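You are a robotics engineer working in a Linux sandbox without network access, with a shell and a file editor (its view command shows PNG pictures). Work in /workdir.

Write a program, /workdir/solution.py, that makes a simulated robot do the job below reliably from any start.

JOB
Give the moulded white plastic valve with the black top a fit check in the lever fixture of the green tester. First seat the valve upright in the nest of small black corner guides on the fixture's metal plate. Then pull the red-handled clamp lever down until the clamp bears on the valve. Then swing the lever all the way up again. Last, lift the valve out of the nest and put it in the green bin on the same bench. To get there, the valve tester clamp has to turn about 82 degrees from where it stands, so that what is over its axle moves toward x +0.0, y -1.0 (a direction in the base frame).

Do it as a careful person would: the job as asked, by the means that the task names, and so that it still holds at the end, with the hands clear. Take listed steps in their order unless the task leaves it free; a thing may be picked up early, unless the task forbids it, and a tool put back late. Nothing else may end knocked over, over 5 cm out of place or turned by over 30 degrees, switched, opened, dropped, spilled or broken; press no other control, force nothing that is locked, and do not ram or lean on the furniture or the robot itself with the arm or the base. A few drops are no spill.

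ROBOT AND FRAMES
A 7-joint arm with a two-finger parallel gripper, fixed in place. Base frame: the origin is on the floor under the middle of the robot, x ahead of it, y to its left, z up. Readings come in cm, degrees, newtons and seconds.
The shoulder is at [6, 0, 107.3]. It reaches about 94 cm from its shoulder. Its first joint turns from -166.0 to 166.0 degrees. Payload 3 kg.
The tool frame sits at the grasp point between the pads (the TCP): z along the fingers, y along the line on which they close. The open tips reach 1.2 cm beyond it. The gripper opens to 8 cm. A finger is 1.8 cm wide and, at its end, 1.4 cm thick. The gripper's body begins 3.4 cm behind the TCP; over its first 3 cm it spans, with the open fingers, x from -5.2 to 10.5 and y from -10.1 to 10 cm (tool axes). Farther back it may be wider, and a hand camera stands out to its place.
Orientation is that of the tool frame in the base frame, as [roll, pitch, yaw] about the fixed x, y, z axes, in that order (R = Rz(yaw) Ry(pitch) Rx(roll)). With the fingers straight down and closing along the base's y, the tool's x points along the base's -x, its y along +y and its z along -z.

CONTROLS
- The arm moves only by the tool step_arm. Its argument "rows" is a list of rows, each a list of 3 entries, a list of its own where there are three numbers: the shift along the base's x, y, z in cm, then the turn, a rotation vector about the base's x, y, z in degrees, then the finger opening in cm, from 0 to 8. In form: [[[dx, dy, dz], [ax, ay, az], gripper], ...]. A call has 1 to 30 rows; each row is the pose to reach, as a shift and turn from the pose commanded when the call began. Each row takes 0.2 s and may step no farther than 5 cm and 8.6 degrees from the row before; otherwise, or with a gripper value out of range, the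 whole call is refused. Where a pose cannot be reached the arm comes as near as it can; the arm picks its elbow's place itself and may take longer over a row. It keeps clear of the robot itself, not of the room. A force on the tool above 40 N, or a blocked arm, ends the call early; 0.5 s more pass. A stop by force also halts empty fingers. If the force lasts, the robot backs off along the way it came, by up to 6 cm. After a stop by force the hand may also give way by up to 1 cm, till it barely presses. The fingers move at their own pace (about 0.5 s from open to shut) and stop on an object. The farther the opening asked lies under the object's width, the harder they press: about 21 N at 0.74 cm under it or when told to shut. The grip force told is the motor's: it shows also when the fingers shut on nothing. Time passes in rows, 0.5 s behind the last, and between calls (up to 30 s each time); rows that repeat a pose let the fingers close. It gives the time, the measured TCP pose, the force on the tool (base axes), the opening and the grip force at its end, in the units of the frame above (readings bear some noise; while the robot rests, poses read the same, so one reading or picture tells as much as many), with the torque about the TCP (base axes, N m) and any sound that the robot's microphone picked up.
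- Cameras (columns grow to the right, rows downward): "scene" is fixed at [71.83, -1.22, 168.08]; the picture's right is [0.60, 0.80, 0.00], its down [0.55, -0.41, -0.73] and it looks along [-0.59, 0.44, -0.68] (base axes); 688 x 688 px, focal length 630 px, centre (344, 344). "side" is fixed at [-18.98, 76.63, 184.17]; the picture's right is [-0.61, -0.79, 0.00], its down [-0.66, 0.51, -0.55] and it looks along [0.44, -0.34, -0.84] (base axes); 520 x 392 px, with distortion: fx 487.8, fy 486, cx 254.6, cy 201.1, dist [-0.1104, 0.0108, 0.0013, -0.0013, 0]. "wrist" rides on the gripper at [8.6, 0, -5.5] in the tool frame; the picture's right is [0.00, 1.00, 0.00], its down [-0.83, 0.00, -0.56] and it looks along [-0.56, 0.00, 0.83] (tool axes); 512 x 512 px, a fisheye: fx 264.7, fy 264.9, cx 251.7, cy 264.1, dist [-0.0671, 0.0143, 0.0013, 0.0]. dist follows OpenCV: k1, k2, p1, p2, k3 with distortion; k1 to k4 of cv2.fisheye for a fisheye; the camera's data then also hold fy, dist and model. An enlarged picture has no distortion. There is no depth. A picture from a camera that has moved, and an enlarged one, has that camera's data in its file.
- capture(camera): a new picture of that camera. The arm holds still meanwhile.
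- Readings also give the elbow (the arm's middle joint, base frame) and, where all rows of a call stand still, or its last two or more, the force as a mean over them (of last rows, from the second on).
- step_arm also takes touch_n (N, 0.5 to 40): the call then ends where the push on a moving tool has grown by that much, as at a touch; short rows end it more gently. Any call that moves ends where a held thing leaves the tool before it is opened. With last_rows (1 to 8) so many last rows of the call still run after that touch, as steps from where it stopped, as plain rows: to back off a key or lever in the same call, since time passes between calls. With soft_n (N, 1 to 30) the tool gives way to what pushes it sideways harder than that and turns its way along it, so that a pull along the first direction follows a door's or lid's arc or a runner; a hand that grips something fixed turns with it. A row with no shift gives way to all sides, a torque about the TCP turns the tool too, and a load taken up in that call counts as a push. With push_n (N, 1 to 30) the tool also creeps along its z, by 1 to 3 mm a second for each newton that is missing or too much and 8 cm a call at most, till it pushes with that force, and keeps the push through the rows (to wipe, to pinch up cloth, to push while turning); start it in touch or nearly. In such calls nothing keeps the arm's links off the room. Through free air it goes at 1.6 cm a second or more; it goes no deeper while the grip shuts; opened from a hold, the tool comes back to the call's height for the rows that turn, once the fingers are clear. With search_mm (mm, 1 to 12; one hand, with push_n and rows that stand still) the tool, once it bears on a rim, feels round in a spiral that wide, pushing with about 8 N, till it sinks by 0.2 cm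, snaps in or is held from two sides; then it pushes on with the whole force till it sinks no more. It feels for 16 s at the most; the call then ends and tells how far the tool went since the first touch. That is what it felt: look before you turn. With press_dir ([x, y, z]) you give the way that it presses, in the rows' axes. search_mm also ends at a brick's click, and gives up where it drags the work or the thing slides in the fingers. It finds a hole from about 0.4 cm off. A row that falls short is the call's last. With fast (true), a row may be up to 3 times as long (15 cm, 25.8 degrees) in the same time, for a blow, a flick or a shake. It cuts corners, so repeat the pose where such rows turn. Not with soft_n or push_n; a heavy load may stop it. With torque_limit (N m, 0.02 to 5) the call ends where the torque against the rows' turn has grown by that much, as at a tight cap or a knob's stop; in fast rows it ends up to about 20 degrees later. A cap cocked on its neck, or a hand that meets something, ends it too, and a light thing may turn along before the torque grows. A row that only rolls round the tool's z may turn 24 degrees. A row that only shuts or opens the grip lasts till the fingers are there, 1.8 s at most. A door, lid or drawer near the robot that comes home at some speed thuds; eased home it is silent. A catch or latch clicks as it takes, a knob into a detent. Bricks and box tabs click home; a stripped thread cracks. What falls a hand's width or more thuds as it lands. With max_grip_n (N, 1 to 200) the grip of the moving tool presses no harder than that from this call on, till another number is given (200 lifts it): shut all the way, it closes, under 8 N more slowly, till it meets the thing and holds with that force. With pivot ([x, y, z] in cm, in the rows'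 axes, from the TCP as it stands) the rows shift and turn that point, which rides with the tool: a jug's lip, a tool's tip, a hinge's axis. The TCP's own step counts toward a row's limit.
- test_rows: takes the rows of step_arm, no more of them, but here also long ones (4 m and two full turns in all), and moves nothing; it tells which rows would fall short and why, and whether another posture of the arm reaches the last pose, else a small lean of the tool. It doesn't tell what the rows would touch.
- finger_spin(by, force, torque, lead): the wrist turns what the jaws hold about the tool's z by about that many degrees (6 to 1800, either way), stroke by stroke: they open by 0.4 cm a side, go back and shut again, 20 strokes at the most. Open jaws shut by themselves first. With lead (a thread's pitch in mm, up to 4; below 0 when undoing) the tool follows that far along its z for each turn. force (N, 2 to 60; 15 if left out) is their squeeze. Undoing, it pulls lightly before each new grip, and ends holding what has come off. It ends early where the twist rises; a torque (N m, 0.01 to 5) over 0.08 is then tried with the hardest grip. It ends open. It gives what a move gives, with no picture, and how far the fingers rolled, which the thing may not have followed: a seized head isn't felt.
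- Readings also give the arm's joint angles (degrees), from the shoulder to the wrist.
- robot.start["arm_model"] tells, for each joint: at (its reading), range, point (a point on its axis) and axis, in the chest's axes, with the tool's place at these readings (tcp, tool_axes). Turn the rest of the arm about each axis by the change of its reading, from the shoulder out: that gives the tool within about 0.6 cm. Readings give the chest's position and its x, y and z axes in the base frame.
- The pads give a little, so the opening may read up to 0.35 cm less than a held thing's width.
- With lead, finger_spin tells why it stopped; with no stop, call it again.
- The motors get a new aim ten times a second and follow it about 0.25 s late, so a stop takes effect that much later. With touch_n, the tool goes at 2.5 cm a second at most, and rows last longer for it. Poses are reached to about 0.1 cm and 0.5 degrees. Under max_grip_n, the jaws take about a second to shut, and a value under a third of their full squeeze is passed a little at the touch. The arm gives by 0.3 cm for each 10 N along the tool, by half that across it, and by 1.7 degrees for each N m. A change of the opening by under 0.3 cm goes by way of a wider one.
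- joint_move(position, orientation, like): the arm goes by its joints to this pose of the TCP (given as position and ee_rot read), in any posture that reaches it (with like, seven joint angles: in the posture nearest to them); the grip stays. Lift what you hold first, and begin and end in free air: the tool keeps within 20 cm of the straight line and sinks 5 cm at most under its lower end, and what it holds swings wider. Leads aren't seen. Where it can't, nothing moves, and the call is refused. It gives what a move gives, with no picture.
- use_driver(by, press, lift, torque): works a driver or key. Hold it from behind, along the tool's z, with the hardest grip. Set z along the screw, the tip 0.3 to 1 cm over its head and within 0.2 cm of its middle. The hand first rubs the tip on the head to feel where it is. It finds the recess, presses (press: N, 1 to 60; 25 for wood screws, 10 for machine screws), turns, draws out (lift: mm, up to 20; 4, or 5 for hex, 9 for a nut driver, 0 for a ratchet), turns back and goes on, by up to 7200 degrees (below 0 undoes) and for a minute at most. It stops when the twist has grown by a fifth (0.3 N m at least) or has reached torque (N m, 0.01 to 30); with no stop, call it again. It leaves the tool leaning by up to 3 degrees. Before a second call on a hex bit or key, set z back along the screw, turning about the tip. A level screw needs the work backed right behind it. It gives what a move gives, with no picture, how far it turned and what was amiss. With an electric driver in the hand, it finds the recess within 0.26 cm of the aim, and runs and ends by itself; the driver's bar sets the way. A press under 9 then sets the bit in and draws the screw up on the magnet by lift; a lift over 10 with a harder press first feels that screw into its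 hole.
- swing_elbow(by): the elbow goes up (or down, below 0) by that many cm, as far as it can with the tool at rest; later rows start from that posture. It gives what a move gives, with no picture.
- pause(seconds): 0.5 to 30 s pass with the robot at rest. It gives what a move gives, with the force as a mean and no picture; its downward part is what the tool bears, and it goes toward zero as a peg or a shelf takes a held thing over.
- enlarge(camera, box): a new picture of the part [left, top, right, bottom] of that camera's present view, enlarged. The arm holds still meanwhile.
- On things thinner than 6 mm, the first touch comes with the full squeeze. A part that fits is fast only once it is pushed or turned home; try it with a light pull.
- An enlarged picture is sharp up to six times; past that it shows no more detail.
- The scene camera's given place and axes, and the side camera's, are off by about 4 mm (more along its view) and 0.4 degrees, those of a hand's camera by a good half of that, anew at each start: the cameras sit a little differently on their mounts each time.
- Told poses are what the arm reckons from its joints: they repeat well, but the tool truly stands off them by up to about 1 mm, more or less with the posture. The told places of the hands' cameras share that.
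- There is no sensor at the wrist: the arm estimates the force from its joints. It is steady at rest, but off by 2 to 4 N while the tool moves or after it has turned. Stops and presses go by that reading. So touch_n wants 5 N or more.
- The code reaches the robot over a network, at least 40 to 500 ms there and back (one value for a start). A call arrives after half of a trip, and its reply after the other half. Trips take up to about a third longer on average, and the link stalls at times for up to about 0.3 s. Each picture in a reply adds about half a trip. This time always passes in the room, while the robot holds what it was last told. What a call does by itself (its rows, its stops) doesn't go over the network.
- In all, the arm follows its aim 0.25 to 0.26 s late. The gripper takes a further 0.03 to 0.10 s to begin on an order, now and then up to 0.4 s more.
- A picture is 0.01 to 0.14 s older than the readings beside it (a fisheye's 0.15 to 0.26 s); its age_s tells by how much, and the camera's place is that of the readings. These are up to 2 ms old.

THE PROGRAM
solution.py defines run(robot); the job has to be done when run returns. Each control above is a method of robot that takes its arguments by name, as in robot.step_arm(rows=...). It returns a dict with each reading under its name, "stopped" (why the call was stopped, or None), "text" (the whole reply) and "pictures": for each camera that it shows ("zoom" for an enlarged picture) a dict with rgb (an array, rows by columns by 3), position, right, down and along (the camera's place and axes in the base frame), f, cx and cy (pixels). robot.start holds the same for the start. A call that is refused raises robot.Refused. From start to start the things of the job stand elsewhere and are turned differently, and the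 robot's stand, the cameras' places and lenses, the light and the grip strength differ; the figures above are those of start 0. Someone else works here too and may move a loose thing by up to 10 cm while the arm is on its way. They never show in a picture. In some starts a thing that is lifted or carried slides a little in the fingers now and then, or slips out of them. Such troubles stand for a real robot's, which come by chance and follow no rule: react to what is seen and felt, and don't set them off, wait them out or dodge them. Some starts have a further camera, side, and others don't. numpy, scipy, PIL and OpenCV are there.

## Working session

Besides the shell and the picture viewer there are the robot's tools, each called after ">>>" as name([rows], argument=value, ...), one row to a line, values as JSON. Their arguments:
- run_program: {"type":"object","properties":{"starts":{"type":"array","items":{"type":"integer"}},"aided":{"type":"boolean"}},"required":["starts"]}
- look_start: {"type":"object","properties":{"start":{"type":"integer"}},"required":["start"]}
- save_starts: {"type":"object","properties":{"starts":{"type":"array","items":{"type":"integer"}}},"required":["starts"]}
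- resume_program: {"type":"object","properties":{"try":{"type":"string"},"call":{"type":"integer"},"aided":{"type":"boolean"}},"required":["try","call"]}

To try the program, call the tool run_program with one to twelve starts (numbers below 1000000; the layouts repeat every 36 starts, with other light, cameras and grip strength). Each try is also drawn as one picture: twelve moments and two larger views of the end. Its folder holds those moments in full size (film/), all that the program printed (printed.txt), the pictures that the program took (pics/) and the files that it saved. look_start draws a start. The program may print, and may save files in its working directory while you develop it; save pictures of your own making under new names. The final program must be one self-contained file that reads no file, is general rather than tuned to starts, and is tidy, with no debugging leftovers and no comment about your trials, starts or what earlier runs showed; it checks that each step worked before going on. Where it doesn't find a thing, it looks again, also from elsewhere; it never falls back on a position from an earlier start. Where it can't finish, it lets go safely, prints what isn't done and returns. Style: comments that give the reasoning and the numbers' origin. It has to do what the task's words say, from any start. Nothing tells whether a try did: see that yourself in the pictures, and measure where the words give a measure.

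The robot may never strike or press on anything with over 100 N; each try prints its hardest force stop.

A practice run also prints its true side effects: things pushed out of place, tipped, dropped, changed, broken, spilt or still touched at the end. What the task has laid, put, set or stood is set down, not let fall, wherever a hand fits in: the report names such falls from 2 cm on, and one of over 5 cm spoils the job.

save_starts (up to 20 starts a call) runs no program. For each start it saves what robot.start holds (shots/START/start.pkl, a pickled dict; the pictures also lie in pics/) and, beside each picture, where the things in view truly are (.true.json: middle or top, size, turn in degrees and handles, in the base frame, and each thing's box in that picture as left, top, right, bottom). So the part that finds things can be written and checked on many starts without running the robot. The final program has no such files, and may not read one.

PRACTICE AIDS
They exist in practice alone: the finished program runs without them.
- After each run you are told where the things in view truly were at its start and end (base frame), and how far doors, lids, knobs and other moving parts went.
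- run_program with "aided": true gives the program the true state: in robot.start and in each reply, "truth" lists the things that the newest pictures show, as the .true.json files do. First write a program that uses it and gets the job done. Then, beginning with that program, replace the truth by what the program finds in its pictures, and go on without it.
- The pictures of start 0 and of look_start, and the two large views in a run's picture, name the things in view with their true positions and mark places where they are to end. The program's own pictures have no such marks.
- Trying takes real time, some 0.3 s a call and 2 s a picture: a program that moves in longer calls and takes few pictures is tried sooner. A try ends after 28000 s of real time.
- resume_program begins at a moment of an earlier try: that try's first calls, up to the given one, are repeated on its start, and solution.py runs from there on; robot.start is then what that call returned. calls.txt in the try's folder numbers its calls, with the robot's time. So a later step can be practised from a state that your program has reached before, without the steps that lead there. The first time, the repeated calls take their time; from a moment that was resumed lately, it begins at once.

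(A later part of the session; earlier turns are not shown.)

```bash
cd /workdir && cat dev/a_see.py
```

```text
"""Fit check of a solenoid valve in the lever fixture of the green tester.

The program finds things by fitting small coloured models of them to its pictures, keeps a height map of the
bench to plan grasps and routes on, and looks at the outcome of every step before it goes on to the next.

Lengths are cm, angles degrees and forces N. Sizes of things were measured in pictures of them. The "nest frame"
has its origin in the middle of the nest on the plate's top, x toward the tester, y toward the lever's post.
"""
import itertools
from functools import partial

import cv2
import numpy as np
from numpy.linalg import inv, norm
from scipy.spatial.transform import Rotation


class Trouble(Exception):
    """The job cannot go on; the text says why."""


# ---------------------------------------------------------------- poses (4 x 4 matrices)
def shift(x=0.0, y=0.0, z=0.0):
    pose = np.eye(4)
    pose[:3, 3] = x, y, z
    return pose


def turn(axes, angles):
    pose = np.eye(4)
    pose[:3, :3] = Rotation.from_euler(axes, angles, degrees=True).as_matrix()
    return pose


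def apply(pose, points):
    """Points (N x 3) moved by one pose, or by each of many."""
    return points @ np.swapaxes(pose[..., :3, :3], -1, -2) + pose[..., None, :3, 3]


def between(a, b):
    """The shift and the rotation vector, in base axes, that lead from pose a to pose b."""
    return b[:3, 3] - a[:3, 3], Rotation.from_matrix(b[:3, :3] @ a[:3, :3].T).as_rotvec(degrees=True)


def near(a, b, distance, angle):
    by, rotation = between(a, b)
    return norm(by) <= distance and norm(rotation) <= angle


def moved(pose, by, rotation=(0, 0, 0)):
    """The pose shifted, and turned about its own origin, in base axes (one, or many at once)."""
    out = pose.copy()
    out[..., :3, 3] += by
    out[..., :3, :3] = Rotation.from_rotvec(rotation, degrees=True).as_matrix() @ pose[..., :3, :3]
    return out


def raised(pose, height):
    return moved(pose, np.multiply.outer(height, (0, 0, 1)))


def wrap(angle, low=-180):
    return (angle - low) % 360 + low


def grid(xs, ys, step):
    return list(itertools.product(np.arange(xs[0], xs[1] + 0.01, step), np.arange(ys[0], ys[1] + 0.01, step)))


def inside(points, box):
    """A box is a (low, high) pair for each axis."""
    low, high = np.transpose(box)
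    return np.all((points >= low) & (points <= high), axis=-1)


# ---------------------------------------------------------------- what things look like
# Colours are boxes of logarithmic tones relative to the grey bench, so that exposure and colour cast drop out.
COLOURS = {
    # name:   brightness    yellowness     greenness      softness of the box's edge in the two hues
    "red":   ((-3.0, 1.0), (0.05, 2.00), (-3.0, -0.55), 0.15),
    "brass": ((-2.0, 1.0), (0.40, 2.00), (-0.45, 0.15), 0.15),
    "teal":  ((-1.6, 0.5), (-0.2, 0.04), (0.18, 0.90), 0.04),
    "green": ((-3.5, 1.0), (0.03, 0.70), (0.13, 3.00), 0.03),
    "blue":  ((-3.0, 0.2), (-2.0, -0.28), (0.10, 0.90), 0.15),
    "black": ((-4.0, -0.55), (-0.2, 0.26), (-0.15, 0.42), 0.06),  # in the bin it takes on some green
    "gloss": ((-4.0, -0.35), (-0.2, 0.16), (-0.15, 0.32), 0.06),  # black that mirrors the ceiling
    "cream": ((-1.0, 1.0), (0.03, 0.22), (-0.12, 0.30), 0.025),
    "paper": ((-0.8, 1.5), (-0.3, 0.30), (-0.25, 0.40), 0.06),
}
GREY = (4.2, 6), (-0.3, 0.3), (-0.2, 0.15), (0, 255)  # what may be bare bench: the raw tones and the top channel


def patches(colour, points, normals, area):
    """Rows of a surface model: a point, its normal times the area it stands for, and its colour's number."""
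    normals = np.broadcast_to(normals, points.shape) * area
    return np.c_[points, normals, np.full(len(points), list(COLOURS).index(colour))]


def spread(low, high, step):
    count = max(1, round((high - low) / step))
    return low + (np.arange(count) + 0.5) * (high - low) / count


def block(colour, x, y, z, step, weight=1.0):
    spans, faces = [sorted(x), sorted(y), sorted(z)], []
    for axis, side in itertools.product(range(3), range(2)):
        ticks = [[s[side]] if i == axis else spread(*s, step) for i, s in enumerate(spans)]
        points = np.array(list(itertools.product(*ticks)))
        area = np.prod([s[1] - s[0] for i, s in enumerate(spans) if i != axis])
        faces.append(patches(colour, points, np.eye(3)[axis] * (2 * side - 1), weight * area / len(points)))
    return np.vstack(faces)


def rod(colour, pose, radius, z, step):
    """A round bar along the z axis of the pose, with both its ends."""
    def ring(r):
        return np.array([[r * np.cos(a), r * np.sin(a), 0] for a in spread(0, 2 * np.pi, step / r)])

    side = np.vstack([ring(radius) + [0, 0, h] for h in spread(*z, step)])
    disc = np.vstack([ring(r) for r in spread(0, radius, step)])
    rows = [patches(colour, side, side * [1, 1, 0] / radius, 2 * np.pi * radius * (z[1] - z[0]) / len(side))]
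    rows += [patches(colour, disc + [0, 0, h], [0, 0, way], np.pi * radius ** 2 / len(disc))
             for h, way in zip(z, (-1, 1))]
    rows = np.vstack(rows)
    return np.c_[apply(pose, rows[:, :3]), rows[:, 3:6] @ pose[:3, :3].T, rows[:, 6]]


def painted(rows, **boxes):
    """The surface points within the boxes get the colour that these are named by."""
    for colour in boxes:
        for box in boxes[colour]:
            rows[inside(rows[:, :3], box), 6] = list(COLOURS).index(colour)
    return rows


class Shape:
    """Coloured surface points. `solids` hide what lies behind them; `blank` boxes are left out (labels, seams)."""

    def __init__(self, parts, solids=(), blank=()):
        rows = np.vstack(parts).astype(np.float32)
        for box in blank:
            rows = rows[~inside(rows[:, :3], box)]
        self.points, self.normals, self.colours = rows[:, :3], rows[:, 3:6], rows[:, 6]
        # A shade smaller than their faces, so that a solid does not hide its own front.
        self.solids = [np.float32(np.transpose(box) + [[0.03], [-0.03]]) for box in solids]


BENCH_Z = 85.0  # the bench's top over the floor
PLATE = 2.0     # the fixture's plate over the bench

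# The valve, about its centre: x along the two hose barbs, z up through the black coil.
FOOT = 3.3
BODY = (-1.93, 1.93), (-1.63, 1.63), (-FOOT, -0.7)
COIL = (-1.55, 1.55), (-1.45, 1.45), (-0.65, 2.8)
BARBS = (-4.2, 4.2), (-0.5, 0.5), (-2.4, -1.4)
LABEL = (-1.2, 1.2), (-1.5, -1.4), (0.45, 1.7)  # on the coil's front; its two brass terminals are on the back
TOP = *COIL[:2], (2.7, 3)
NUT = (-0.55, 0.55), (-0.55, 0.55), (2.7, 3)
VALVE = Shape([block("cream", *BODY, 0.45), painted(block("black", *COIL, 0.4), gloss=[TOP], paper=[LABEL, NUT])]
              + [rod("cream", shift(z=-1.9) @ turn("y", 90 * side), 0.7, (1.93, 4.2), 0.4) for side in (-1, 1)]
              + [block("brass", (0.4 * side, 0.8 * side), (1.5, 2.35), (1.05, 1.15), 0.4) for side in (-1, 1)],
              solids=[BODY, COIL], blank=[(*COIL[:2], (-0.8, -0.6))])
# Its ways to rest: upright, on its front or back, or on a barb's tip and the coil's edge; each turned all round.
RESTS = np.array([turn("z", yaw) @ turn(axis, tilt) for yaw in range(0, 360, 30)
                  for axis, tilt in (("x", 0), ("x", 90), ("x", -90), ("y", 120), ("y", -120))])

# The fixture, in the nest frame. The lever's angle counts up from the level.
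PIVOT = shift(0, 7.5, 8.8)
LEVER_UP = 85.0


def lever(angle):
    """The lever's frame; its handle points along -y."""
    return PIVOT @ turn("x", -angle)


BLOCKS = [((6.5, 9.9), (-1.6, 1.6), (0, 3.3)), ((-9.9, -6.5), (-1.6, 1.6), (0, 3.3))]
GUIDES = [(np.multiply(x, sx), np.multiply(y, sy), (0, 0.4)) for sx in (-1, 1) for sy in (-1, 1)
          for x, y in (((5.0, 5.7), (1.1, 3.2)), ((3.6, 5.0), (2.5, 3.2)))]
HANDLE = Shape([rod("red", turn("x", 90), 1.08, (12.0, 20.3), 0.6)])
# From afar: the red handle, the brass blocks and the tester's lid.
TESTER = Shape([rod("red", lever(LEVER_UP) @ turn("x", 90), 1.08, (12.0, 20.3), 1.4)]
               + [block("brass", *box, 1.2) for box in BLOCKS]
               + [block("teal", (13.3, 35.7), (-6.5, 10.3), (17.9, 18), 2.5, weight=0.2)])
NEST = Shape([block("black", *box, 0.2) for box in GUIDES] + [block("brass", *box, 0.5, weight=0.3) for box in BLOCKS],
             solids=BLOCKS, blank=[((-6, 6), (-4, 4), (-1, 0.01))])

# The other loose things, about the middle of their feet: a blue hose cuff, and the bin.
CUFF = Shape([rod("blue", np.eye(4), 2.2, (0, 5.5), 0.7)])


def bin_shape():
    """A green box of 14 x 20 x 6 whose rim slopes down to 2.7 at its labelled -y end."""
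    box = block("green", (-7, 7), (-10, 10), (0, 6), 1.0)
    # Only its outline tells where it is, so the outermost points of each face are moved right onto the edges.
    for axis, (low, high) in enumerate(((-7, 7), (-10, 10), (0, 6))):
        box[:, axis] = np.interp(box[:, axis], (low + 0.5, high - 0.5), (low, high))
    rim = np.interp(box[:, 1], (-10, -5), (2.7, 6))
    top = box[:, 5] > 0
    sloping = top & (rim < 6)
    box[top, 2] = rim[top]
    box[sloping, 4] = -box[sloping, 5] * (6 - 2.7) / 5
    return Shape([box[box[:, 2] <= rim]], blank=[((-6, 6), (-11, -9.9), (0.3, 2.4))])


BIN = bin_shape()


# ---------------------------------------------------------------- finding things in pictures
class View:
    """A picture turned into evidence, from -1 to 1, for each colour. Brightness and colour cast are taken from
    the grey pixels, by preference at the `ground` points; a close view may be given the `tint` of a wide one."""

    def __init__(self, picture, ground=None, tint=None):
        self.lens = picture
        self.position = np.array(picture["position"], float)
        self.axes = np.array([picture[k] for k in ("right", "down", "along")], float)
        rgb = cv2.GaussianBlur(picture["rgb"].astype(np.float32), (0, 0), 1.0)
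        self.height, self.width = rgb.shape[:2]
        red, green, blue = cv2.split(np.log(rgb + 8))  # the 8 keeps the grain of dark pixels down
        tones = np.dstack([(red + green + blue) / 3, 0.4 * red + 0.6 * green - blue, green - red, rgb.max(axis=2)])

        sample = tones[::4, ::4].reshape(-1, 4)
        if ground is not None:
            on_ground = self.read(tones, ground[None])[0]
            sample = on_ground if inside(on_ground, GREY).sum() > 30 else sample
        sample = sample[inside(sample, GREY)] if inside(sample, GREY).any() else sample
        unclipped = sample[sample[:, 3] <= max(240, np.percentile(sample[:, 3], 5))]
        self.tint = np.median(unclipped[:, 1:3], axis=0) if tint is None else tint
        tones = tones[..., :3] - np.r_[np.median(sample[:, 0]), self.tint].astype(np.float32)

        lit = np.ones(red.shape, np.float32)
        if picture.get("model") == "fisheye":  # its corners are black and tell nothing
            v, u = np.indices(red.shape)
            lit[np.hypot(u - picture["cx"], v - picture["cy"]) > picture["f"]] = 0
        self.evidence = {}
        for name, (*box, soft) in COLOURS.items():
            low, high = np.float32(np.transpose(box))
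            depth = np.minimum(tones - low, high - tones) / np.float32([0.2, soft, soft])
            self.evidence[name] = np.clip(depth.min(axis=2), -1, 1) * lit
        self.evidence["cream"] *= np.clip((252 - rgb.max(axis=2)) / 10, 0, 1)  # a burnt-out pixel has no hue
        self.stack = np.vstack(list(self.evidence.values()))

    def without_hand(self):
        """The hand camera's view with no evidence on the palm at its bottom and the fingers in its middle."""
        v, u = np.indices((self.height, self.width))
        right, down = (u - self.lens["cx"]) / self.lens["f"], (v - self.lens["cy"]) / self.lens["f"]
        self.stack *= np.tile(down < np.where(abs(right) < 0.47, -0.07, 0.42), (len(COLOURS), 1))
        return self

    def project(self, points):
        lens, kind = self.lens, points.dtype
        x, y, z = np.moveaxis((points - self.position.astype(kind)) @ self.axes.T.astype(kind), -1, 0)
        k = lens.get("dist")
        if lens.get("model") == "fisheye":
            r = np.hypot(x, y) + 1e-6
            t = np.arctan2(r, z)
            scale = t * (1 + t * t * (k[0] + t * t * (k[1] + t * t * k[2]))) / r
        else:
            z = np.maximum(z, 1e-3)
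            scale = 1 / z
            if k is not None:  # the polynomial is held still outside the picture, where it would fold back
                r2 = np.minimum((x * x + y * y) / (z * z), 1.5)
                scale = scale * (1 + r2 * (k[0] + r2 * k[1]))
        return lens["cx"] + lens["f"] * scale * x - 0.5, lens["cy"] + lens.get("fy", lens["f"]) * scale * y - 0.5

    def read(self, image, points, layer=0):
        """The image's values where the points fall, 0 off the picture; `layer` picks from a stack of images."""
        u, v = self.project(points)
        off = (v < 0) | (v > self.height - 1)
        u, v = np.where(off, -9, np.clip(u, -9, 9999)), np.where(off, 0, v) + layer * self.height
        return cv2.remap(image, np.float32(u), np.float32(v), cv2.INTER_LINEAR)


def agreement(shape, views, poses, penalty=1.0, evenly=False):
    """For each pose, the evidence summed over the shape's outline (its score) and averaged over it (its quality).
    The score is highest where the outline covers all of the right colours and nothing else. `penalty` is the most
    that a point of the wrong colour may count against it: 0 for a thing that may be partly hidden. A near camera
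    counts for more than a far one, unless they are to count `evenly`."""
    poses = np.float32(poses)
    if len(poses) > 1000:  # in batches, to spare memory
        return np.hstack([agreement(shape, views, poses[i:i + 1000], penalty, evenly)
                          for i in range(0, len(poses), 1000)])
    world = apply(poses, shape.points)
    score, size = 0, 1e-9
    for view in views:
        eye = np.einsum("kji,kj->ki", poses[:, :3, :3], np.float32(view.position) - poses[:, :3, 3])
        sight = [eye[:, i, None] - shape.points[:, i] for i in range(3)]
        solid_angle = (np.maximum(sum(s * n for s, n in zip(sight, shape.normals.T)), 0)
                       / sum(s * s for s in sight) ** 1.5)
        for low, high in shape.solids:  # drop the points whose line of sight runs through a solid
            enter, leave = 0, 1
            for i in range(3):
                a, b = ((side[i] - shape.points[:, i]) / (sight[i] + 1e-9) for side in (low, high))
                enter, leave = np.maximum(enter, np.minimum(a, b)), np.minimum(leave, np.maximum(a, b))
            solid_angle *= enter >= leave
        if evenly:
            solid_angle /= solid_angle.sum(axis=1, keepdims=True)
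        evidence = np.maximum(view.read(view.stack, world, shape.colours), -penalty)
        score = score + (solid_angle * evidence).sum(axis=1)
        size = size + solid_angle.sum(axis=1)
    return np.array([score, score / size])


def fit(shape, views, guesses, slack, swivel, settle=np.array, axes=np.eye(3), keep=24, rounds=16, **scoring):
    """The best pose and its quality. The best guesses are shaken, ever more finely, by `slack` along and
    `swivel` about the `axes`; `settle` puts each trial pose on its support."""
    random = np.random.default_rng(0)
    poses = settle(np.array(guesses))
    scores = agreement(shape, views, poses, **scoring)[0]
    for i, scale in enumerate(np.geomspace(1, 0.03, rounds)):
        poses = poses[np.argsort(-scores)[:max(2, round(keep * 0.8 ** i))]]
        tries = max(40, 240 // len(poses))
        noise = random.normal(size=(len(poses), tries, 6)) * np.r_[slack, swivel] * scale
        noise[:, 0] = 0
        noise = noise.reshape(-1, 6)
        family = settle(moved(np.repeat(poses, tries, axis=0), noise[:, :3] @ axes.T, noise[:, 3:] @ axes.T))
        marks = agreement(shape, views, family, **scoring)[0].reshape(len(poses), tries)
        poses, scores = family[np.arange(len(poses)) * tries + marks.argmax(axis=1)], marks.max(axis=1)
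    best = poses[scores.argmax()]
    return best, agreement(shape, views, [best], **scoring)[1, 0]


# A thing in plain view has a quality of 0.5 and more; a fit to something else seldom passes 0.3.
SEEN, SURE = 0.3, 0.5
```

```bash
cd /workdir && cat dev/b_plan.py
```

```text
# ---------------------------------------------------------------- the hand, and the room it needs
SHOULDER = np.array([6.0, 0.0, 107.3])


def hand(lean=0.0):
    """Fingers down and closing along x, the camera on the -y side; the wrist leans that way by `lean`."""
    return turn("x", lean) @ turn("z", 90) @ turn("y", 180)


def bearing(x, y):
    """The turn about z that points the y axis away from the shoulder at this place."""
    return np.degrees(np.arctan2(y, x - SHOULDER[0])) - 90


def twist(tools):
    """The hand's turn against the arm. The last joint allows about -120 to 210, so the count breaks beyond."""
    heading = np.degrees(np.arctan2(-tools[..., 1, 1], -tools[..., 0, 1]))
    return wrap(heading - bearing(tools[..., 0, 3], tools[..., 1, 3]), low=-150)


def cramp(tools):
    """How much nearer than 36 the wrist, 20.7 behind the TCP, is to the shoulder. From there on the arm eases its
    folded elbow by swinging it aside, toward the stand's mast; at about 29 the elbow folds no farther."""
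    return np.maximum(36 - norm((tools @ shift(z=-20.7))[..., :3, 3] - SHOULDER, axis=-1), 0)


def blend(a, b, step, angle, length=0):
    """Tool poses from a to b, both included, at most `step` and `angle` apart (and enough for a way of `length`).
    The turn about the vertical goes the way round that the last joint allows, which may be the longer one."""
    swing = twist(b) - twist(a) + wrap(bearing(*b[:2, 3]) - bearing(*a[:2, 3]))
    by, tilt = between(a, moved(b, 0, (0, 0, -swing)))
    count = int(max(norm(by) / step, length / step, (abs(swing) + norm(tilt)) / angle)) + 1
    share = np.linspace(0, 1, count + 1)[:, None]
    return moved(moved(np.repeat(a[None], count + 1, axis=0), share * by, share * tilt), 0, share * (0, 0, swing))


def edges(*boxes):
    """Points at most 1 cm apart on the edges of the boxes."""
    return np.array([point for box in boxes for axis in range(3) for point in itertools.product(
        *(np.linspace(*s, int(abs(s[1] - s[0])) + 2) if i == axis else s for i, s in enumerate(box)))])


OPEN = 6.0  # the coil is 3.2 wide, which leaves 1.4 to either finger
HAND_HULL = edges(((-0.9, 0.9), (-4.4, 4.4), (-0.7, 1.2)),      # finger tips, opened that far
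                  ((-0.9, 0.9), (-5.6, 5.6), (-3.4, -2.2)),     # knuckles
                  ((-3.2, 3.2), (-10.1, 10.1), (-10.0, -3.4)),  # palm
                  ((-5.2, -3.2), (-3.0, 3.0), (-10.0, -4.0)),   # the bulge on its back
                  ((7.0, 10.5), (-2.5, 2.5), (-8.0, -4.5)),     # camera
                  ((-4.5, 4.5), (-4.5, 4.5), (-31.0, -10.0)))   # wrist
VALVE_HULL = edges(BODY, COIL, BARBS)


def load(grasp):
    """The hull of the hand with the valve in it. A grasp is the tool's pose in the valve's frame."""
    return np.vstack([HAND_HULL, apply(inv(grasp), VALVE_HULL)])


# The coil is pinched 1.5 over the valve's centre, so that the fingers stay above the barbs. With a lean of 14 the
# hand's back clears the raised lever at the nest, and the camera still clears the bin's rim. Leans of 44 and -66
# reach both a lying valve and a standing one, so they stand it up. Across the barbs (90, 270) the pads would meet
# the terminals, and a shallow pinch holds less well: both cost extra.
LEAN = 14
GRASPS = [(abs(lean - LEAN) / 12 + 8 * (side % 180 > 0) + 3 * shallow,
           turn("z", side) @ shift(z=1.5) @ hand(lean) @ shift(z=-shallow))
          for side in (0, 90, 180, 270) for shallow in (0, 0.7, 1.3)
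          for lean in (LEAN, 0, -14, 28, -30, 44, -48, -66, -74, 80, -90, 95)]

# Where the wide palm has no room, the hand comes in askew by so much, and the closing pads turn the valve square.
SKEWS = np.array([0, -15, 15, -30, 30])


def serves(grasp, rest):
    """Whether the hand is clear of a flat support on which the valve rests like this."""
    return apply(rest @ grasp, HAND_HULL)[:, 2].min() > apply(rest, VALVE_HULL)[:, 2].min() + MARGINS[-1]


def standoff(tool):
    """Back along the fingers till they are clear of the valve, and the camera sees it between them."""
    return tool @ shift(z=-7)


def way_out(tool):
    """Straight up off the support, then back along the fingers, away from the lever. That ends at the height for
    carrying, 3.2: a valve that slips from there lands below the finger tips and has not far to fall."""
    return [raised(tool, 1.2), raised(tool, 1.2) @ shift(z=-2.1)]


# ---------------------------------------------------------------- the bench
# Boxes as (x, y, top), in the frames of their things.
PLATE_BOX = (-11, 11), (-12, 12), 0
FIXED = [PLATE_BOX,
         *((sorted(x), sorted(y), z[1]) for x, y, z in GUIDES),
         ((6, 9.9), (-1.6, 1.6), 3.3), ((-9.9, -6), (-1.6, 1.6), 3.3),  # brass blocks with their sealing cups
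         ((-3, 3), (5.8, 12), 11), ((-1.5, 1.5), (5, 9), 29),           # the post and the raised lever
         ((-10.7, -5.3), (6.5, 9.5), 15),                               # pressure gauge
         ((11.3, 38.5), (-9, 11), 18.5), ((14, 36), (0, 4), 23),        # the tester with its knobs, and its handle
         ((61, 100), (-35, 14), 4),                                     # turntable
         ((-60, 100), (14, 40), 60)]                                    # the rail and the shelf at the back
BIN_FLOOR = (-7, 7), (-10, 10), 0.3
BIN_WALLS = [((-7, -6.7), (-10, 10), 6), ((6.7, 7), (-10, 10), 6), ((-7, 7), (9.7, 10), 6), ((-7, 7), (-10, -9.7), 6)]
CUFF_BOX = (-2.2, 2.2), (-2.2, 2.2), 5.5
VALVE_BOX = (-4.2, 4.2), (-4.2, 4.2), 4.2  # about its centre, however it lies
WORK_AREA = (-19, 60), (-37, -8)           # the free part of the bench, in the nest frame
VALVE_AREA = WORK_AREA[0], (-37, 5)        # the same with the plate

# Things are located to about 0.4. Keep well off them where there is room, and at least that far where there isn't.
MARGINS = 1.6, 1.0, 0.4


class HeightMap:
    """The tops of boxes, each given with its frame, over the bench; all are grown by the margin."""
    CELL, REACH = 0.2, 125

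    def __init__(self, boxes, margin=0.0):
        size = int(2 * self.REACH / self.CELL)
        self.tops, self.margin = np.full((size, size), BENCH_Z, np.float32), margin
        for pose, (x, y, top) in sorted(boxes, key=lambda item: item[0][2, 3] + item[1][2]):
            x, y = np.add(x, (-margin, margin)), np.add(y, (-margin, margin))
            corners = apply(pose, np.array([(x[i], y[j], top) for i, j in ((0, 0), (1, 0), (1, 1), (0, 1))]))
            cv2.fillConvexPoly(self.tops, self.cells(corners), float(corners[0, 2]))

    def cells(self, points):
        return np.clip(np.int32((points[..., :2] + self.REACH) / self.CELL), 0, len(self.tops) - 1)

    def rise(self, poses, hull):
        """How far each pose has to go up for the hull to be clear; below 0, how far it may come down."""
        points = apply(np.float32(poses), np.float32(hull))
        cells = self.cells(points)
        return (self.tops[cells[..., 1], cells[..., 0]] + self.margin - points[..., 2]).max(axis=-1)

    def settle(self, valves):
        """Poses of the valve moved up or down till it rests on what is under it."""
        return raised(valves, self.rise(valves, VALVE_HULL))


class Bench:
    """Where the fixture, the bin and the cuff stand, and the ways between them."""

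    def __init__(self, nest):
        self.nest, self.bin, self.cuff = nest, None, None

    def spots(self, area, step):
        return apply(self.nest, np.array([(x, y, -PLATE) for x, y in grid(*area, step)]))

    def confine(self, poses, area):
        """Each pose shifted to the nearest place in the area. Beyond the bench's edges lie a cream floor, a black
        stand and a blue cabinet, which would pass for the things that are sought."""
        places = (inv(self.nest) @ poses)[:, :2, 3]
        return moved(poses, (np.clip(places, *np.transpose(area)) - places) @ self.nest[:3, :2].T)

    def floors(self):
        return HeightMap([(self.nest, PLATE_BOX)] + ([] if self.bin is None else [(self.bin, BIN_FLOOR)]))

    def maps(self, valve=None):
        """Height maps from the widest margin to the narrowest, with the valve in them if it is to be avoided."""
        boxes = [(self.nest, box) for box in FIXED]
        if self.bin is not None:
            boxes += [(self.bin, box) for box in (BIN_FLOOR, *BIN_WALLS)]
        if self.cuff is not None:
            boxes.append((self.cuff, CUFF_BOX))
        if valve is not None:
            boxes.append((shift(*valve[:3, 3]), VALVE_BOX))
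        return [HeightMap(boxes, margin) for margin in MARGINS]

    def route(self, start, end, hull, valve=None):
        """Tool poses from start to end that climb over what they must, and go round it where that is cheaper."""
        maps = self.maps(valve)
        heights = next((m for m in maps if m.rise([start, end], hull).max() <= 0), maps[-1])

        def course(vias):
            corners = np.array([start[:2, 3], *vias, end[:2, 3]])
            along = np.r_[0, np.cumsum(norm(np.diff(corners, axis=0), axis=1) + 1e-6)]
            poses = blend(start, end, 1.5, 5, along[-1])
            for axis in range(2):
                poses[:, axis, 3] = np.interp(np.linspace(0, along[-1], len(poses)), along, corners[:, axis])
            # Ramps, since the arm rounds off sharp corners. One cm of extra height costs as much as the way itself.
            steps = np.arange(len(poses))
            rise = (np.maximum(heights.rise(poses, hull), 0) - 1.2 * abs(steps - steps[:, None])).max(axis=1)
            poses = raised(poses, rise)
            return along[-1] * (1 + rise.mean() + (cramp(poses) ** 2).mean() / 10) + 3 * len(vias), poses

        # Detours keep off the tester's knobs, and 5 cm inside the bench's edges, where a slipping valve is safe.
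        vias, points = [], self.spots(((-15, 55), (-33, -18)), 5)[:, :2]
        for _ in range(2):
            choices = [vias[:i] + [point] + vias[i:] for point in points for i in range(len(vias) + 1)]
            vias = min([vias] + choices, key=lambda choice: course(choice)[0])
        return [*course(vias)[1], end]


def tightness(maps, poses, hull):
    """For each pose, how many of the margins the hull does not keep; endless if it keeps none."""
    broken = sum(heights.rise(poses, hull) > 0 for heights in maps)
    return np.where(broken == len(maps), np.inf, broken)


def effort(maps, tools):
    """The cost of each tool pose at the valve, with the way in to it: for lack of room, and for nearing the limits
    of the last joint and the elbow."""
    way_in = np.array([tools, tools @ shift(z=-3), standoff(tools)])
    fold, twists = cramp(way_in).max(axis=0), twist(tools)
    return (tightness(maps, way_in, HAND_HULL).max(axis=0) + np.where(fold < 6, fold ** 2 / 12, np.inf)
            + (twists / 100) ** 2 + np.maximum(-110 - twists, 0) / 5)


def cheapest(choices, count):
    """Choices are tuples that begin with their cost."""
    return sorted((choice for choice in choices if np.isfinite(choice[0])), key=lambda choice: choice[0])[:count]


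# ---------------------------------------------------------------- the arm
# Joint angles that lead the elbow up, back and round the stand's mast, when the arm begins wrapped round it.
ROUND_THE_MAST = [(110, -40, 60, 80, 20, 125, 100), (150, -55, 0, 90, 0, 140, 90), (150, -70, 0, 110, 0, 140, 90),
                  (60, -70, 0, 110, 0, 140, 60), (60, -30, 0, 105, 0, 105, 30)]
OFF_THE_MAST = 20, 10, 20, -20, 0, 10, 0  # a first step that takes the forearm away from it


class Arm:
    def __init__(self, robot):
        self.robot, self.opening = robot, OPEN
        self.note(robot.start)

    def note(self, reply):
        self.pose = shift(*reply["position"]) @ turn("xyz", reply["ee_rot"])
        self.width, self.stopped = reply["width"], reply["stopped"]
        self.force, self.joints = np.array(reply["contact_force"]), np.array(reply["joint angles"])

    def path(self, waypoints, step, angle):
        corners = [self.pose, *waypoints]
        return [pose for a, b in zip(corners, corners[1:]) for pose in blend(a, b, step, angle)[1:]]

    def rows(self, poses):
        return [[*(part.tolist() for part in between(self.pose, pose)), self.opening] for pose in poses]

    def reaches(self, *waypoints):
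        return not self.robot.test_rows(rows=self.rows(self.path(waypoints, 30, 60))).get("would fall short")

    def follow(self, *waypoints, step=3.0, **limits):
        """Go through the waypoints in straight lines; False if the arm was stopped or fell short."""
        poses = self.path(waypoints, step, 7)
        while poses:
            # 20 rows stay under half a turn. The last is repeated, so that the arm has caught up when it answers.
            part, poses = poses[:20], poses[20:]
            self.note(self.robot.step_arm(rows=self.rows(part + part[-1:]), **limits))
            if self.stopped or not near(self.pose, part[-1], 0.7, 1.5):
                return False
        return True

    def feel(self, *waypoints, force):
        """Creep through the waypoints; True if that ended at a touch."""
        return not self.follow(*waypoints, step=0.4, touch_n=force) and bool(self.stopped)

    def fingers(self, opening, squeeze=200):
        self.opening = opening
        self.note(self.robot.step_arm(rows=self.rows([self.pose]), max_grip_n=squeeze))

    def rest(self, seconds):
        self.note(self.robot.pause(seconds=seconds))

    def posture(self, joints):
        """Go to these joint angles, by way of the tool pose that the arm's model gives for them."""
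        start, model = self.robot.start, self.robot.start["arm_model"]
        pose = shift(*start["chest position"])
        pose[:3, :3] = np.transpose(start["chest axes"])
        for at, point, axis, angle in zip(model["at"], model["point"], model["axis"], joints):
            rotation = np.divide(axis, norm(axis)) * (angle - at)
            pose = pose @ moved(shift(*point), 0, rotation) @ inv(shift(*point))
        angles = Rotation.from_matrix(pose[:3, :3] @ np.transpose(model["tool_axes"])).as_euler("xyz", degrees=True)
        self.note(self.robot.joint_move(position=apply(pose, np.array([model["tcp"]]))[0].tolist(),
                                        orientation=angles.tolist(), like=[float(angle) for angle in joints]))

    def unwind(self):
        for joints in (self.joints + OFF_THE_MAST, *ROUND_THE_MAST):
            try:
                self.posture(joints)
            except self.robot.Refused:
                continue  # nothing has moved, and the next posture may be reached from here as well
```

```bash
cd /workdir && sed -n 1,330p dev/c_job.py
```

```text
# ---------------------------------------------------------------- the job
STEPS = ["seat the valve in the nest", "pull the clamp down on it", "swing the lever up", "put the valve in the bin"]
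# Places to look from, in the nest frame. The first shows the whole work area; the others are nearer its ends.
OUTLOOKS = [shift(8, -22, 32) @ hand(), shift(-4, -26, 24) @ hand(), shift(32, -26, 28) @ hand()]
AT_NEST = shift(0, -9, 15) @ hand(LEAN)  # all four guides are in view from here
GRIP_RADIUS = 18.3                       # from the lever's axle: the outer part of the red handle
LEVER_SLACK = 6                          # how far the felt angle may be off: 1.9 cm at that radius
ATTEMPTS = 16                            # for each move of the valve, regrips and slips included


def both_ways(pose):
    """Turned by half about its own z, the valve grips and fits alike, and the bin looks nearly alike."""
    return [pose, pose @ turn("z", 180)]


class Job:
    def __init__(self, robot):
        self.robot, self.arm = robot, Arm(robot)
        self.mount = self.arm.pose, View(robot.start["pictures"]["wrist"])
        self.bench = self.tint = None
        self.valve = None      # its pose, while it is known to stand free
        self.grasp = None      # the tool's pose in its frame, while it is in the fingers
        self.angle = LEVER_UP  # the lever's, as last seen or felt
        self.barred = []       # tool poses that the arm has failed to get to
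        self.done = 0          # how many of the steps

    # ------------------------------------------------ looking
    def view(self, picture, tint=None):
        return View(picture, self.bench and self.bench.spots(((-18, 55), (-36, 6)), 1), tint)

    def look(self, camera="wrist"):
        picture = self.robot.capture(camera=camera)["pictures"][camera]
        return self.view(picture, self.tint if camera == "wrist" else None)

    def zoom(self, point, radius):
        """The hand camera's enlarged picture of what lies within the radius of the point."""
        tool, camera = self.mount  # the camera rides on the tool, so its first picture serves to aim it
        point = apply(tool @ inv(self.arm.pose), np.array([point]))
        centre = np.ravel(camera.project(point))
        half = radius * camera.lens["f"] / norm(point - camera.position)
        box = np.clip(np.r_[centre - half, centre + half], 0, [camera.width, camera.height] * 2)
        if min(box[2:] - box[:2]) < half:
            return self.look()
        return self.view(self.robot.enlarge(camera="wrist", box=[int(b) for b in box])["pictures"]["zoom"], self.tint)

    def find_fixture(self):
        """Roughly in the first pictures, then from above, then close up."""
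        # The fixture faces the robot, give or take, and is within its reach.
        guesses = [shift(x, y, BENCH_Z + PLATE) @ turn("z", yaw) for x, y in grid((-84, 96), (-90, 90), 6)
                   for yaw in range(0, 360, 30)
                   if 40 < np.hypot(x - SHOULDER[0], y) < 90 and abs(wrap(bearing(x, y) - yaw)) < 80]
        views = [View(picture) for picture in self.robot.start["pictures"].values()]
        for attempt, swing in enumerate((-35, 70, -35)):
            nest, match = fit(TESTER, views, guesses, (4, 4, 0), (0, 0, 12), keep=60, penalty=0, evenly=True)
            if match <= SEEN:
                # Swinging about the shoulder gives the hand camera a new view and takes the arm out of the others'.
                self.arm.follow(shift(*SHOULDER) @ turn("z", swing) @ shift(*-SHOULDER) @ self.arm.pose)
            elif self.measure_nest(nest, OUTLOOKS[attempt % 2]):
                return
            views = [self.look(camera) for camera in self.robot.start["pictures"]]
        raise Trouble("the fixture is not to be seen")

    def measure_nest(self, nest, outlook):
        """The hand goes down to the nest only once it has seen it from above."""
        self.bench = Bench(nest)
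        if not self.arm.reaches(nest @ outlook):
            self.arm.unwind()
        self.look_from(outlook)
        if not self.fit_nest(self.zoom(nest[:3, 3], 14), slack=2.5):
            return False
        self.travel(self.bench.nest @ AT_NEST)
        return self.fit_nest(self.zoom(self.bench.nest[:3, 3], 11), slack=1.0)

    def fit_nest(self, view, slack):
        guesses = [self.bench.nest @ shift(x, y) @ turn("z", yaw * slack)
                   for x, y in grid((-slack, slack), (-slack, slack), slack / 4) for yaw in (-2, 0, 2)]
        nest, match = fit(NEST, [view], guesses, (0.3, 0.3, 0), (0, 0, 2), keep=6, rounds=12)
        if match > SEEN:
            self.bench.nest = nest
        return match > SEEN

    def outlooks(self, pose):
        """The nearest to this pose first."""
        return sorted(OUTLOOKS, key=lambda outlook: norm(between(pose, self.bench.nest @ outlook)[0][:2]))

    def look_from(self, outlook):
        """Much bare bench is in view from there, so this picture also gives the tint for the close ones."""
        self.travel(self.bench.nest @ outlook)
        self.tint = None
        view = self.look()
        self.tint = view.tint
        return view

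    def find_loose_things(self, view):
        """From above, where little hides them. One that is much out of view keeps the place where it was last seen."""
        settle = partial(self.bench.confine, area=WORK_AREA)
        for name, shape, step, yaws in (("bin", BIN, 5, range(0, 360, 45)), ("cuff", CUFF, 2, [0])):
            guesses = [shift(*spot) @ turn("z", yaw) for spot in self.bench.spots(WORK_AREA, step) for yaw in yaws]
            pose, _ = fit(shape, [view], guesses, (step / 2, step / 2, 0), (0, 0, 15), settle, keep=8, rounds=6)
            pose, match = fit(shape, [view], both_ways(pose), (1, 1, 0), (0, 0, 4), settle, rounds=8)
            if match > (SEEN if getattr(self.bench, name) is None else 0.65):
                setattr(self.bench, name, pose)

    def track_loose_things(self, view):
        """Someone may push the bin or the cuff by up to 10 cm. On the way only parts of them are in view, so a new
        place must show 500 pixels of the thing's colour, little else, and a quarter more of it than the old place.
        A shift under 3 may be the scene camera's own error."""
        for name, shape in (("bin", BIN), ("cuff", CUFF)):
            old = getattr(self.bench, name)
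            if old is None:
                continue
            guesses = [moved(old, (x, y, 0)) for x, y in grid((-10, 10), (-10, 10), 2.5) if np.hypot(x, y) < 11]
            new, _ = fit(shape, [view], guesses, (1.2, 1.2, 0), (0, 0, 3), keep=4, rounds=6)
            score = agreement(shape, [view], [new])[0, 0]
            before, after = agreement(shape, [view], [old, new], penalty=0)[0]
            if (score > max(500 / view.lens["f"] ** 2, 0.8 * after) and after > 1.25 * before
                    and not near(old, new, 3, 180) and inside((inv(self.bench.nest) @ new)[:2, 3], WORK_AREA)):
                setattr(self.bench, name, new)

    def sight_valve(self, point):
        """Look closely for the valve about this point; how well it matches, or 0. A poor match counts only where
        it bears out what was expected."""
        views, floors, centre = [self.zoom(point, 9)], self.bench.floors(), point[:2]

        def settle(poses):
            return floors.settle(self.bench.confine(poses, VALVE_AREA))

        # A valve that is not where it was expected draws the fit toward it; the search then starts anew from there.
        for _ in range(3):
            guesses = np.vstack([shift(*centre + offset) @ RESTS for offset in grid((-2, 2), (-2, 2), 2)])
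            valve, match = fit(VALVE, views, guesses, (1, 1, 0), (0, 0, 12), settle, keep=30)
            if norm(valve[:2, 3] - centre) < 2:
                break
            centre = valve[:2, 3]
        # It may also lean on something; that is believed only if it explains the picture clearly better.
        leaning, leaning_match = fit(VALVE, views, both_ways(valve), (0.7, 0.7, 0), (15, 15, 10), settle)
        if leaning_match > match + 0.1:
            valve, match = leaning, leaning_match
        believed = match > (SEEN if norm(valve[:2, 3] - point[:2]) < 3 else SURE)
        self.valve = valve if believed else None
        return match * believed

    def search_valve(self):
        """From each outlook in turn, look closely at the three places where most cream and black meet. A poor match
        serves only if no good one turns up."""
        spots, found = self.bench.spots(VALVE_AREA, 1) + (0, 0, FOOT), []
        spots = spots[~inside(apply(inv(self.bench.nest), spots)[:, :2], ((10, 60), (-10, 5)))]  # the tester is black
        for outlook in self.outlooks(self.arm.pose):
            view = self.look_from(outlook)
            self.find_loose_things(view)
            # The blur is about the coil's half width in pixels, as seen from there.
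            cream, black = (cv2.GaussianBlur(view.evidence[name].clip(0), (0, 0), 10) for name in ("cream", "gloss"))
            ranked = spots[np.argsort(-view.read(np.minimum(cream, black), spots[None])[0])]
            for _ in range(3):
                found.append((self.sight_valve(ranked[0]), self.valve))
                if found[-1][0] > SURE:
                    return
                ranked = ranked[norm(ranked - ranked[0], axis=1) > 8]
        _, self.valve = max(found, key=lambda item: item[0])
        if self.valve is None:
            raise Trouble("the valve is not to be seen")

    def check_grasp(self, view):
        """The valve may slide or swing between the pads. Its coil is as dark as they are, which blunts the fit, so
        a change is believed only if it matches clearly better than any shift within the camera's own error."""
        tool = self.arm.pose
        expected = tool @ inv(self.grasp)
        _, to_beat = fit(VALVE, [view], both_ways(expected), (0.1, 0.1, 0.1), (0, 0, 0), rounds=6)
        valve, match = fit(VALVE, [view], both_ways(expected), (0.5, 0.2, 0.5), (0, 8, 0), axes=tool[:3, :3])
        if match > max(SURE, to_beat + 0.1):
            valve = min(both_ways(valve), key=lambda pose: norm(between(pose, expected)[1]))
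            aside = between(valve, expected)[0] @ tool[:3, 1]  # the pads keep it centred between them
            self.grasp = inv(moved(valve, aside * tool[:3, 1])) @ tool

    def seated(self):
        """Seen from where the nest was measured, so that the camera's own error drops out: upright, along the
        nest, and within the 0.8 of play that the guides leave it."""
        seat = self.bench.nest @ shift(z=FOOT)
        self.travel(self.bench.nest @ AT_NEST)
        return self.sight_valve(seat[:3, 3]) > 0 and any(near(self.valve, pose, 0.7, 8) for pose in both_ways(seat))

    def binned(self):
        """Seen from above, with the hand clear: its centre is within the walls and under the rim."""
        self.search_valve()
        return inside((inv(self.bench.bin) @ self.valve)[:3, 3], ((-6, 6), (-9, 9), (0, 5)))

    # ------------------------------------------------ choosing how to take the valve and where to put it
    def nest_places(self):
        """Poses for the valve, each with a cost."""
        return [(0, pose) for pose in both_ways(self.bench.nest @ shift(z=FOOT))]

    def bin_places(self):
        return [(abs(y), self.bench.bin @ shift(0, y, BIN_FLOOR[2] + FOOT) @ turn("z", yaw))
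                for y in (0, -2.5, 2.5) for yaw in range(0, 360, 20)]

    def free_places(self, rest=np.eye(4)):
        """Resting like this on the bench or the plate's front; each costs what it takes to stand it up from there."""
        bench = self.bench
        spots = np.vstack([bench.spots(((-12, 37), (-26, -19)), 7), bench.spots(((-5, 5), (-8, -8)), 5)])
        if bench.bin is not None:
            spots = spots[~inside(apply(inv(bench.bin), spots)[:, :2], BIN_FLOOR[:2])]
        places = np.array([shift(*spot) @ turn("z", yaw) @ rest for spot in spots for yaw in range(0, 360, 30)])
        places, maps = bench.floors().settle(places), bench.maps()
        grasps = cheapest([item for item in GRASPS if serves(item[1], rest) and serves(item[1], np.eye(4))], 8)
        costs = np.min([cost + effort(maps, places @ grasp) for cost, grasp in grasps], axis=0, initial=30)
        return list(zip(costs + norm(places[:, :2, 3] - self.arm.pose[:2, 3], axis=1) / 20, places))

    def best_places(self, places, grasp, tool, maps):
        """The six cheapest places that have room for the valve and the hand. The farther the hand has to turn from
        `tool`, the longer the valve is in the air."""
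        costs, places = map(np.array, zip(*places))
        costs = (costs + tightness(maps, raised(places, MARGINS[0] + 0.5), VALVE_HULL) + effort(maps, places @ grasp)
                 + abs(twist(places @ grasp) - twist(tool)) / 100)
        return cheapest(zip(costs, places), 6)

    def choose_grasp(self, places):
        """The cheapest grasp that has room and is within reach, both at the valve and at one of the places, and
        the pose in which the hand comes in to it; both in the valve's frame."""
        maps, choices = self.bench.maps(), []
        for cost, grasp in GRASPS:
            picks = np.array([moved(self.valve @ grasp, 0, (0, 0, skew)) for skew in SKEWS])
            free = [not any(near(pick, pose, 2, 10) for pose in self.barred) for pick in picks]
            costs = np.where(free, cost + effort(maps, picks) + abs(SKEWS) / 4, np.inf)
            for cost, pick in cheapest(zip(costs, picks), 1):
                choices += [(cost + more, grasp, pick, place @ grasp)
                            for more, place in self.best_places(places, grasp, pick, maps)]
        for _, grasp, pick, put in cheapest(choices, 80):
            if self.arm.reaches(standoff(pick), pick, way_out(pick)[1], way_out(put)[1], put, standoff(put)):
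                return grasp, inv(self.valve) @ pick
        return None

    def choose_drag(self):
        """The cheapest straight way, level and clear, on which to slide the valve to where a grasp has room: the
        hand's pose on its top, in the valve's frame, and the shift."""
        valve, maps, choices = self.valve, self.bench.maps(), []
        costs, grasps = map(np.array, zip(*(item for item in GRASPS if serves(item[1], valve))))
        top = shift(*valve[:2, 3], apply(valve, VALVE_HULL)[:, 2].max() + 1.2)
        tools = np.array([top @ turn("z", yaw) @ hand(lean) for yaw in range(0, 360, 30) for lean in (0, -30, 30)])
        for heading, length in itertools.product(range(0, 360, 20), (5, 10, 15)):
            way = np.array([shift(*turn("z", heading)[:2, 0] * part) for part in np.linspace(0, length, 6)])
            # It starts in touch with what it lies against, and may brush the nest's low guides.
            if abs(maps[-1].rise(way[1:] @ valve, VALVE_HULL) - MARGINS[-1]).max() < 0.5:
                cost = (costs + effort(maps, way[-1] @ valve @ grasps)).min() + length / 5
                choices += [(cost + more, tool, way[-1])
                            for more, tool in zip(effort(maps, way[:, None] @ tools).max(axis=0), tools)]
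        for _, tool, slide in cheapest(choices, 20):
            if self.arm.reaches(standoff(tool), tool, slide @ tool, standoff(slide @ tool)):
                return inv(valve) @ tool, slide[:3, 3]
        return None

    def choose_place(self, places):
        """The same for the valve as it sits in the fingers now."""
        for _, place in self.best_places(places, self.grasp, self.arm.pose, self.bench.maps()):
            put = place @ self.grasp
            if self.arm.reaches(way_out(put)[1], put, standoff(put)):
                return place
        return None

    # ------------------------------------------------ moving the valve
    def travel(self, pose):
        """With the hand empty; False if the arm fell short."""
        arm = self.arm
        arm.opening = OPEN
        if near(arm.pose, pose, 0.3, 1) or arm.follow(*self.bench.route(arm.pose, pose, HAND_HULL, self.valve)):
            return True
        if arm.stopped:
            raise Trouble(f"something is in the arm's way ({arm.stopped})")
        return False

    def holding(self):
        return self.grasp is not None and 2.4 < self.arm.width < 4.8  # the coil or the body, any way round

    def close_in(self, approach):
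        """Go to the standoff of this pose in the valve's frame, and look again. The valve's pose, or None if it is
        not where it was taken to be."""
        expected = self.valve
        if not self.travel(standoff(expected @ approach)):
            self.barred.append(expected @ approach)
        elif self.sight_valve(expected[:3, 3]):
            return next((pose for pose in both_ways(self.valve) if near(pose, expected, 1.2, 15)), None)
        return None

    def drag(self, approach, by):
        """The shut fingers press on the valve's top and slide it; their rubber holds better than the bench."""
        arm, valve = self.arm, self.close_in(approach)
        if valve is not None:
            arm.fingers(0)
            if arm.feel(raised(valve @ approach, 1.2), raised(valve @ approach, -0.7), force=6):
                arm.follow(moved(arm.pose, by), step=0.5, push_n=6, press_dir=[0, 0, -1])
            arm.follow(raised(arm.pose, 1.2), standoff(arm.pose))
            self.valve = None

    def pick(self, grasp, approach):
        """False if the fingers did not get the valve."""
        arm, valve = self.arm, self.close_in(approach)
        if valve is None:
            return False
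        self.valve = None
        if arm.follow(standoff(valve @ approach), valve @ approach, step=1.0, touch_n=10):
            arm.fingers(0)
            self.grasp = grasp
        else:
            self.barred.append(valve @ approach)
        if self.holding() and arm.follow(*way_out(arm.pose)) and self.holding():
            return True
        self.let_go()
        return False

    def carry(self, places):
        """Take the valve to one of the places and lower it till it stands there. The way is made in legs of about
        12 cm, with a look after each; False if the valve is lost, or no place is left to go to."""
        arm = self.arm
        for _ in range(16):
            place = self.choose_place(places()) if self.holding() else None
            if place is None:
                return False
            put = place @ self.grasp
            low, over = way_out(put)
            if near(arm.pose, over, 0.6, 3):
                # The foot meets its support 1.2 below `low`; a touch sooner than that is something else.
                if arm.follow(over, low, step=1.0, touch_n=8):
                    arm.feel(raised(put, -1.2), force=6)
                if near(arm.pose, put, 1.3, 5):
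                    return self.holding()
                arm.follow(over)
            else:
                route = self.bench.route(arm.pose, over, load(self.grasp))
                if not arm.follow(*(route[:9] if len(route) > 12 else route)):
                    return False
```

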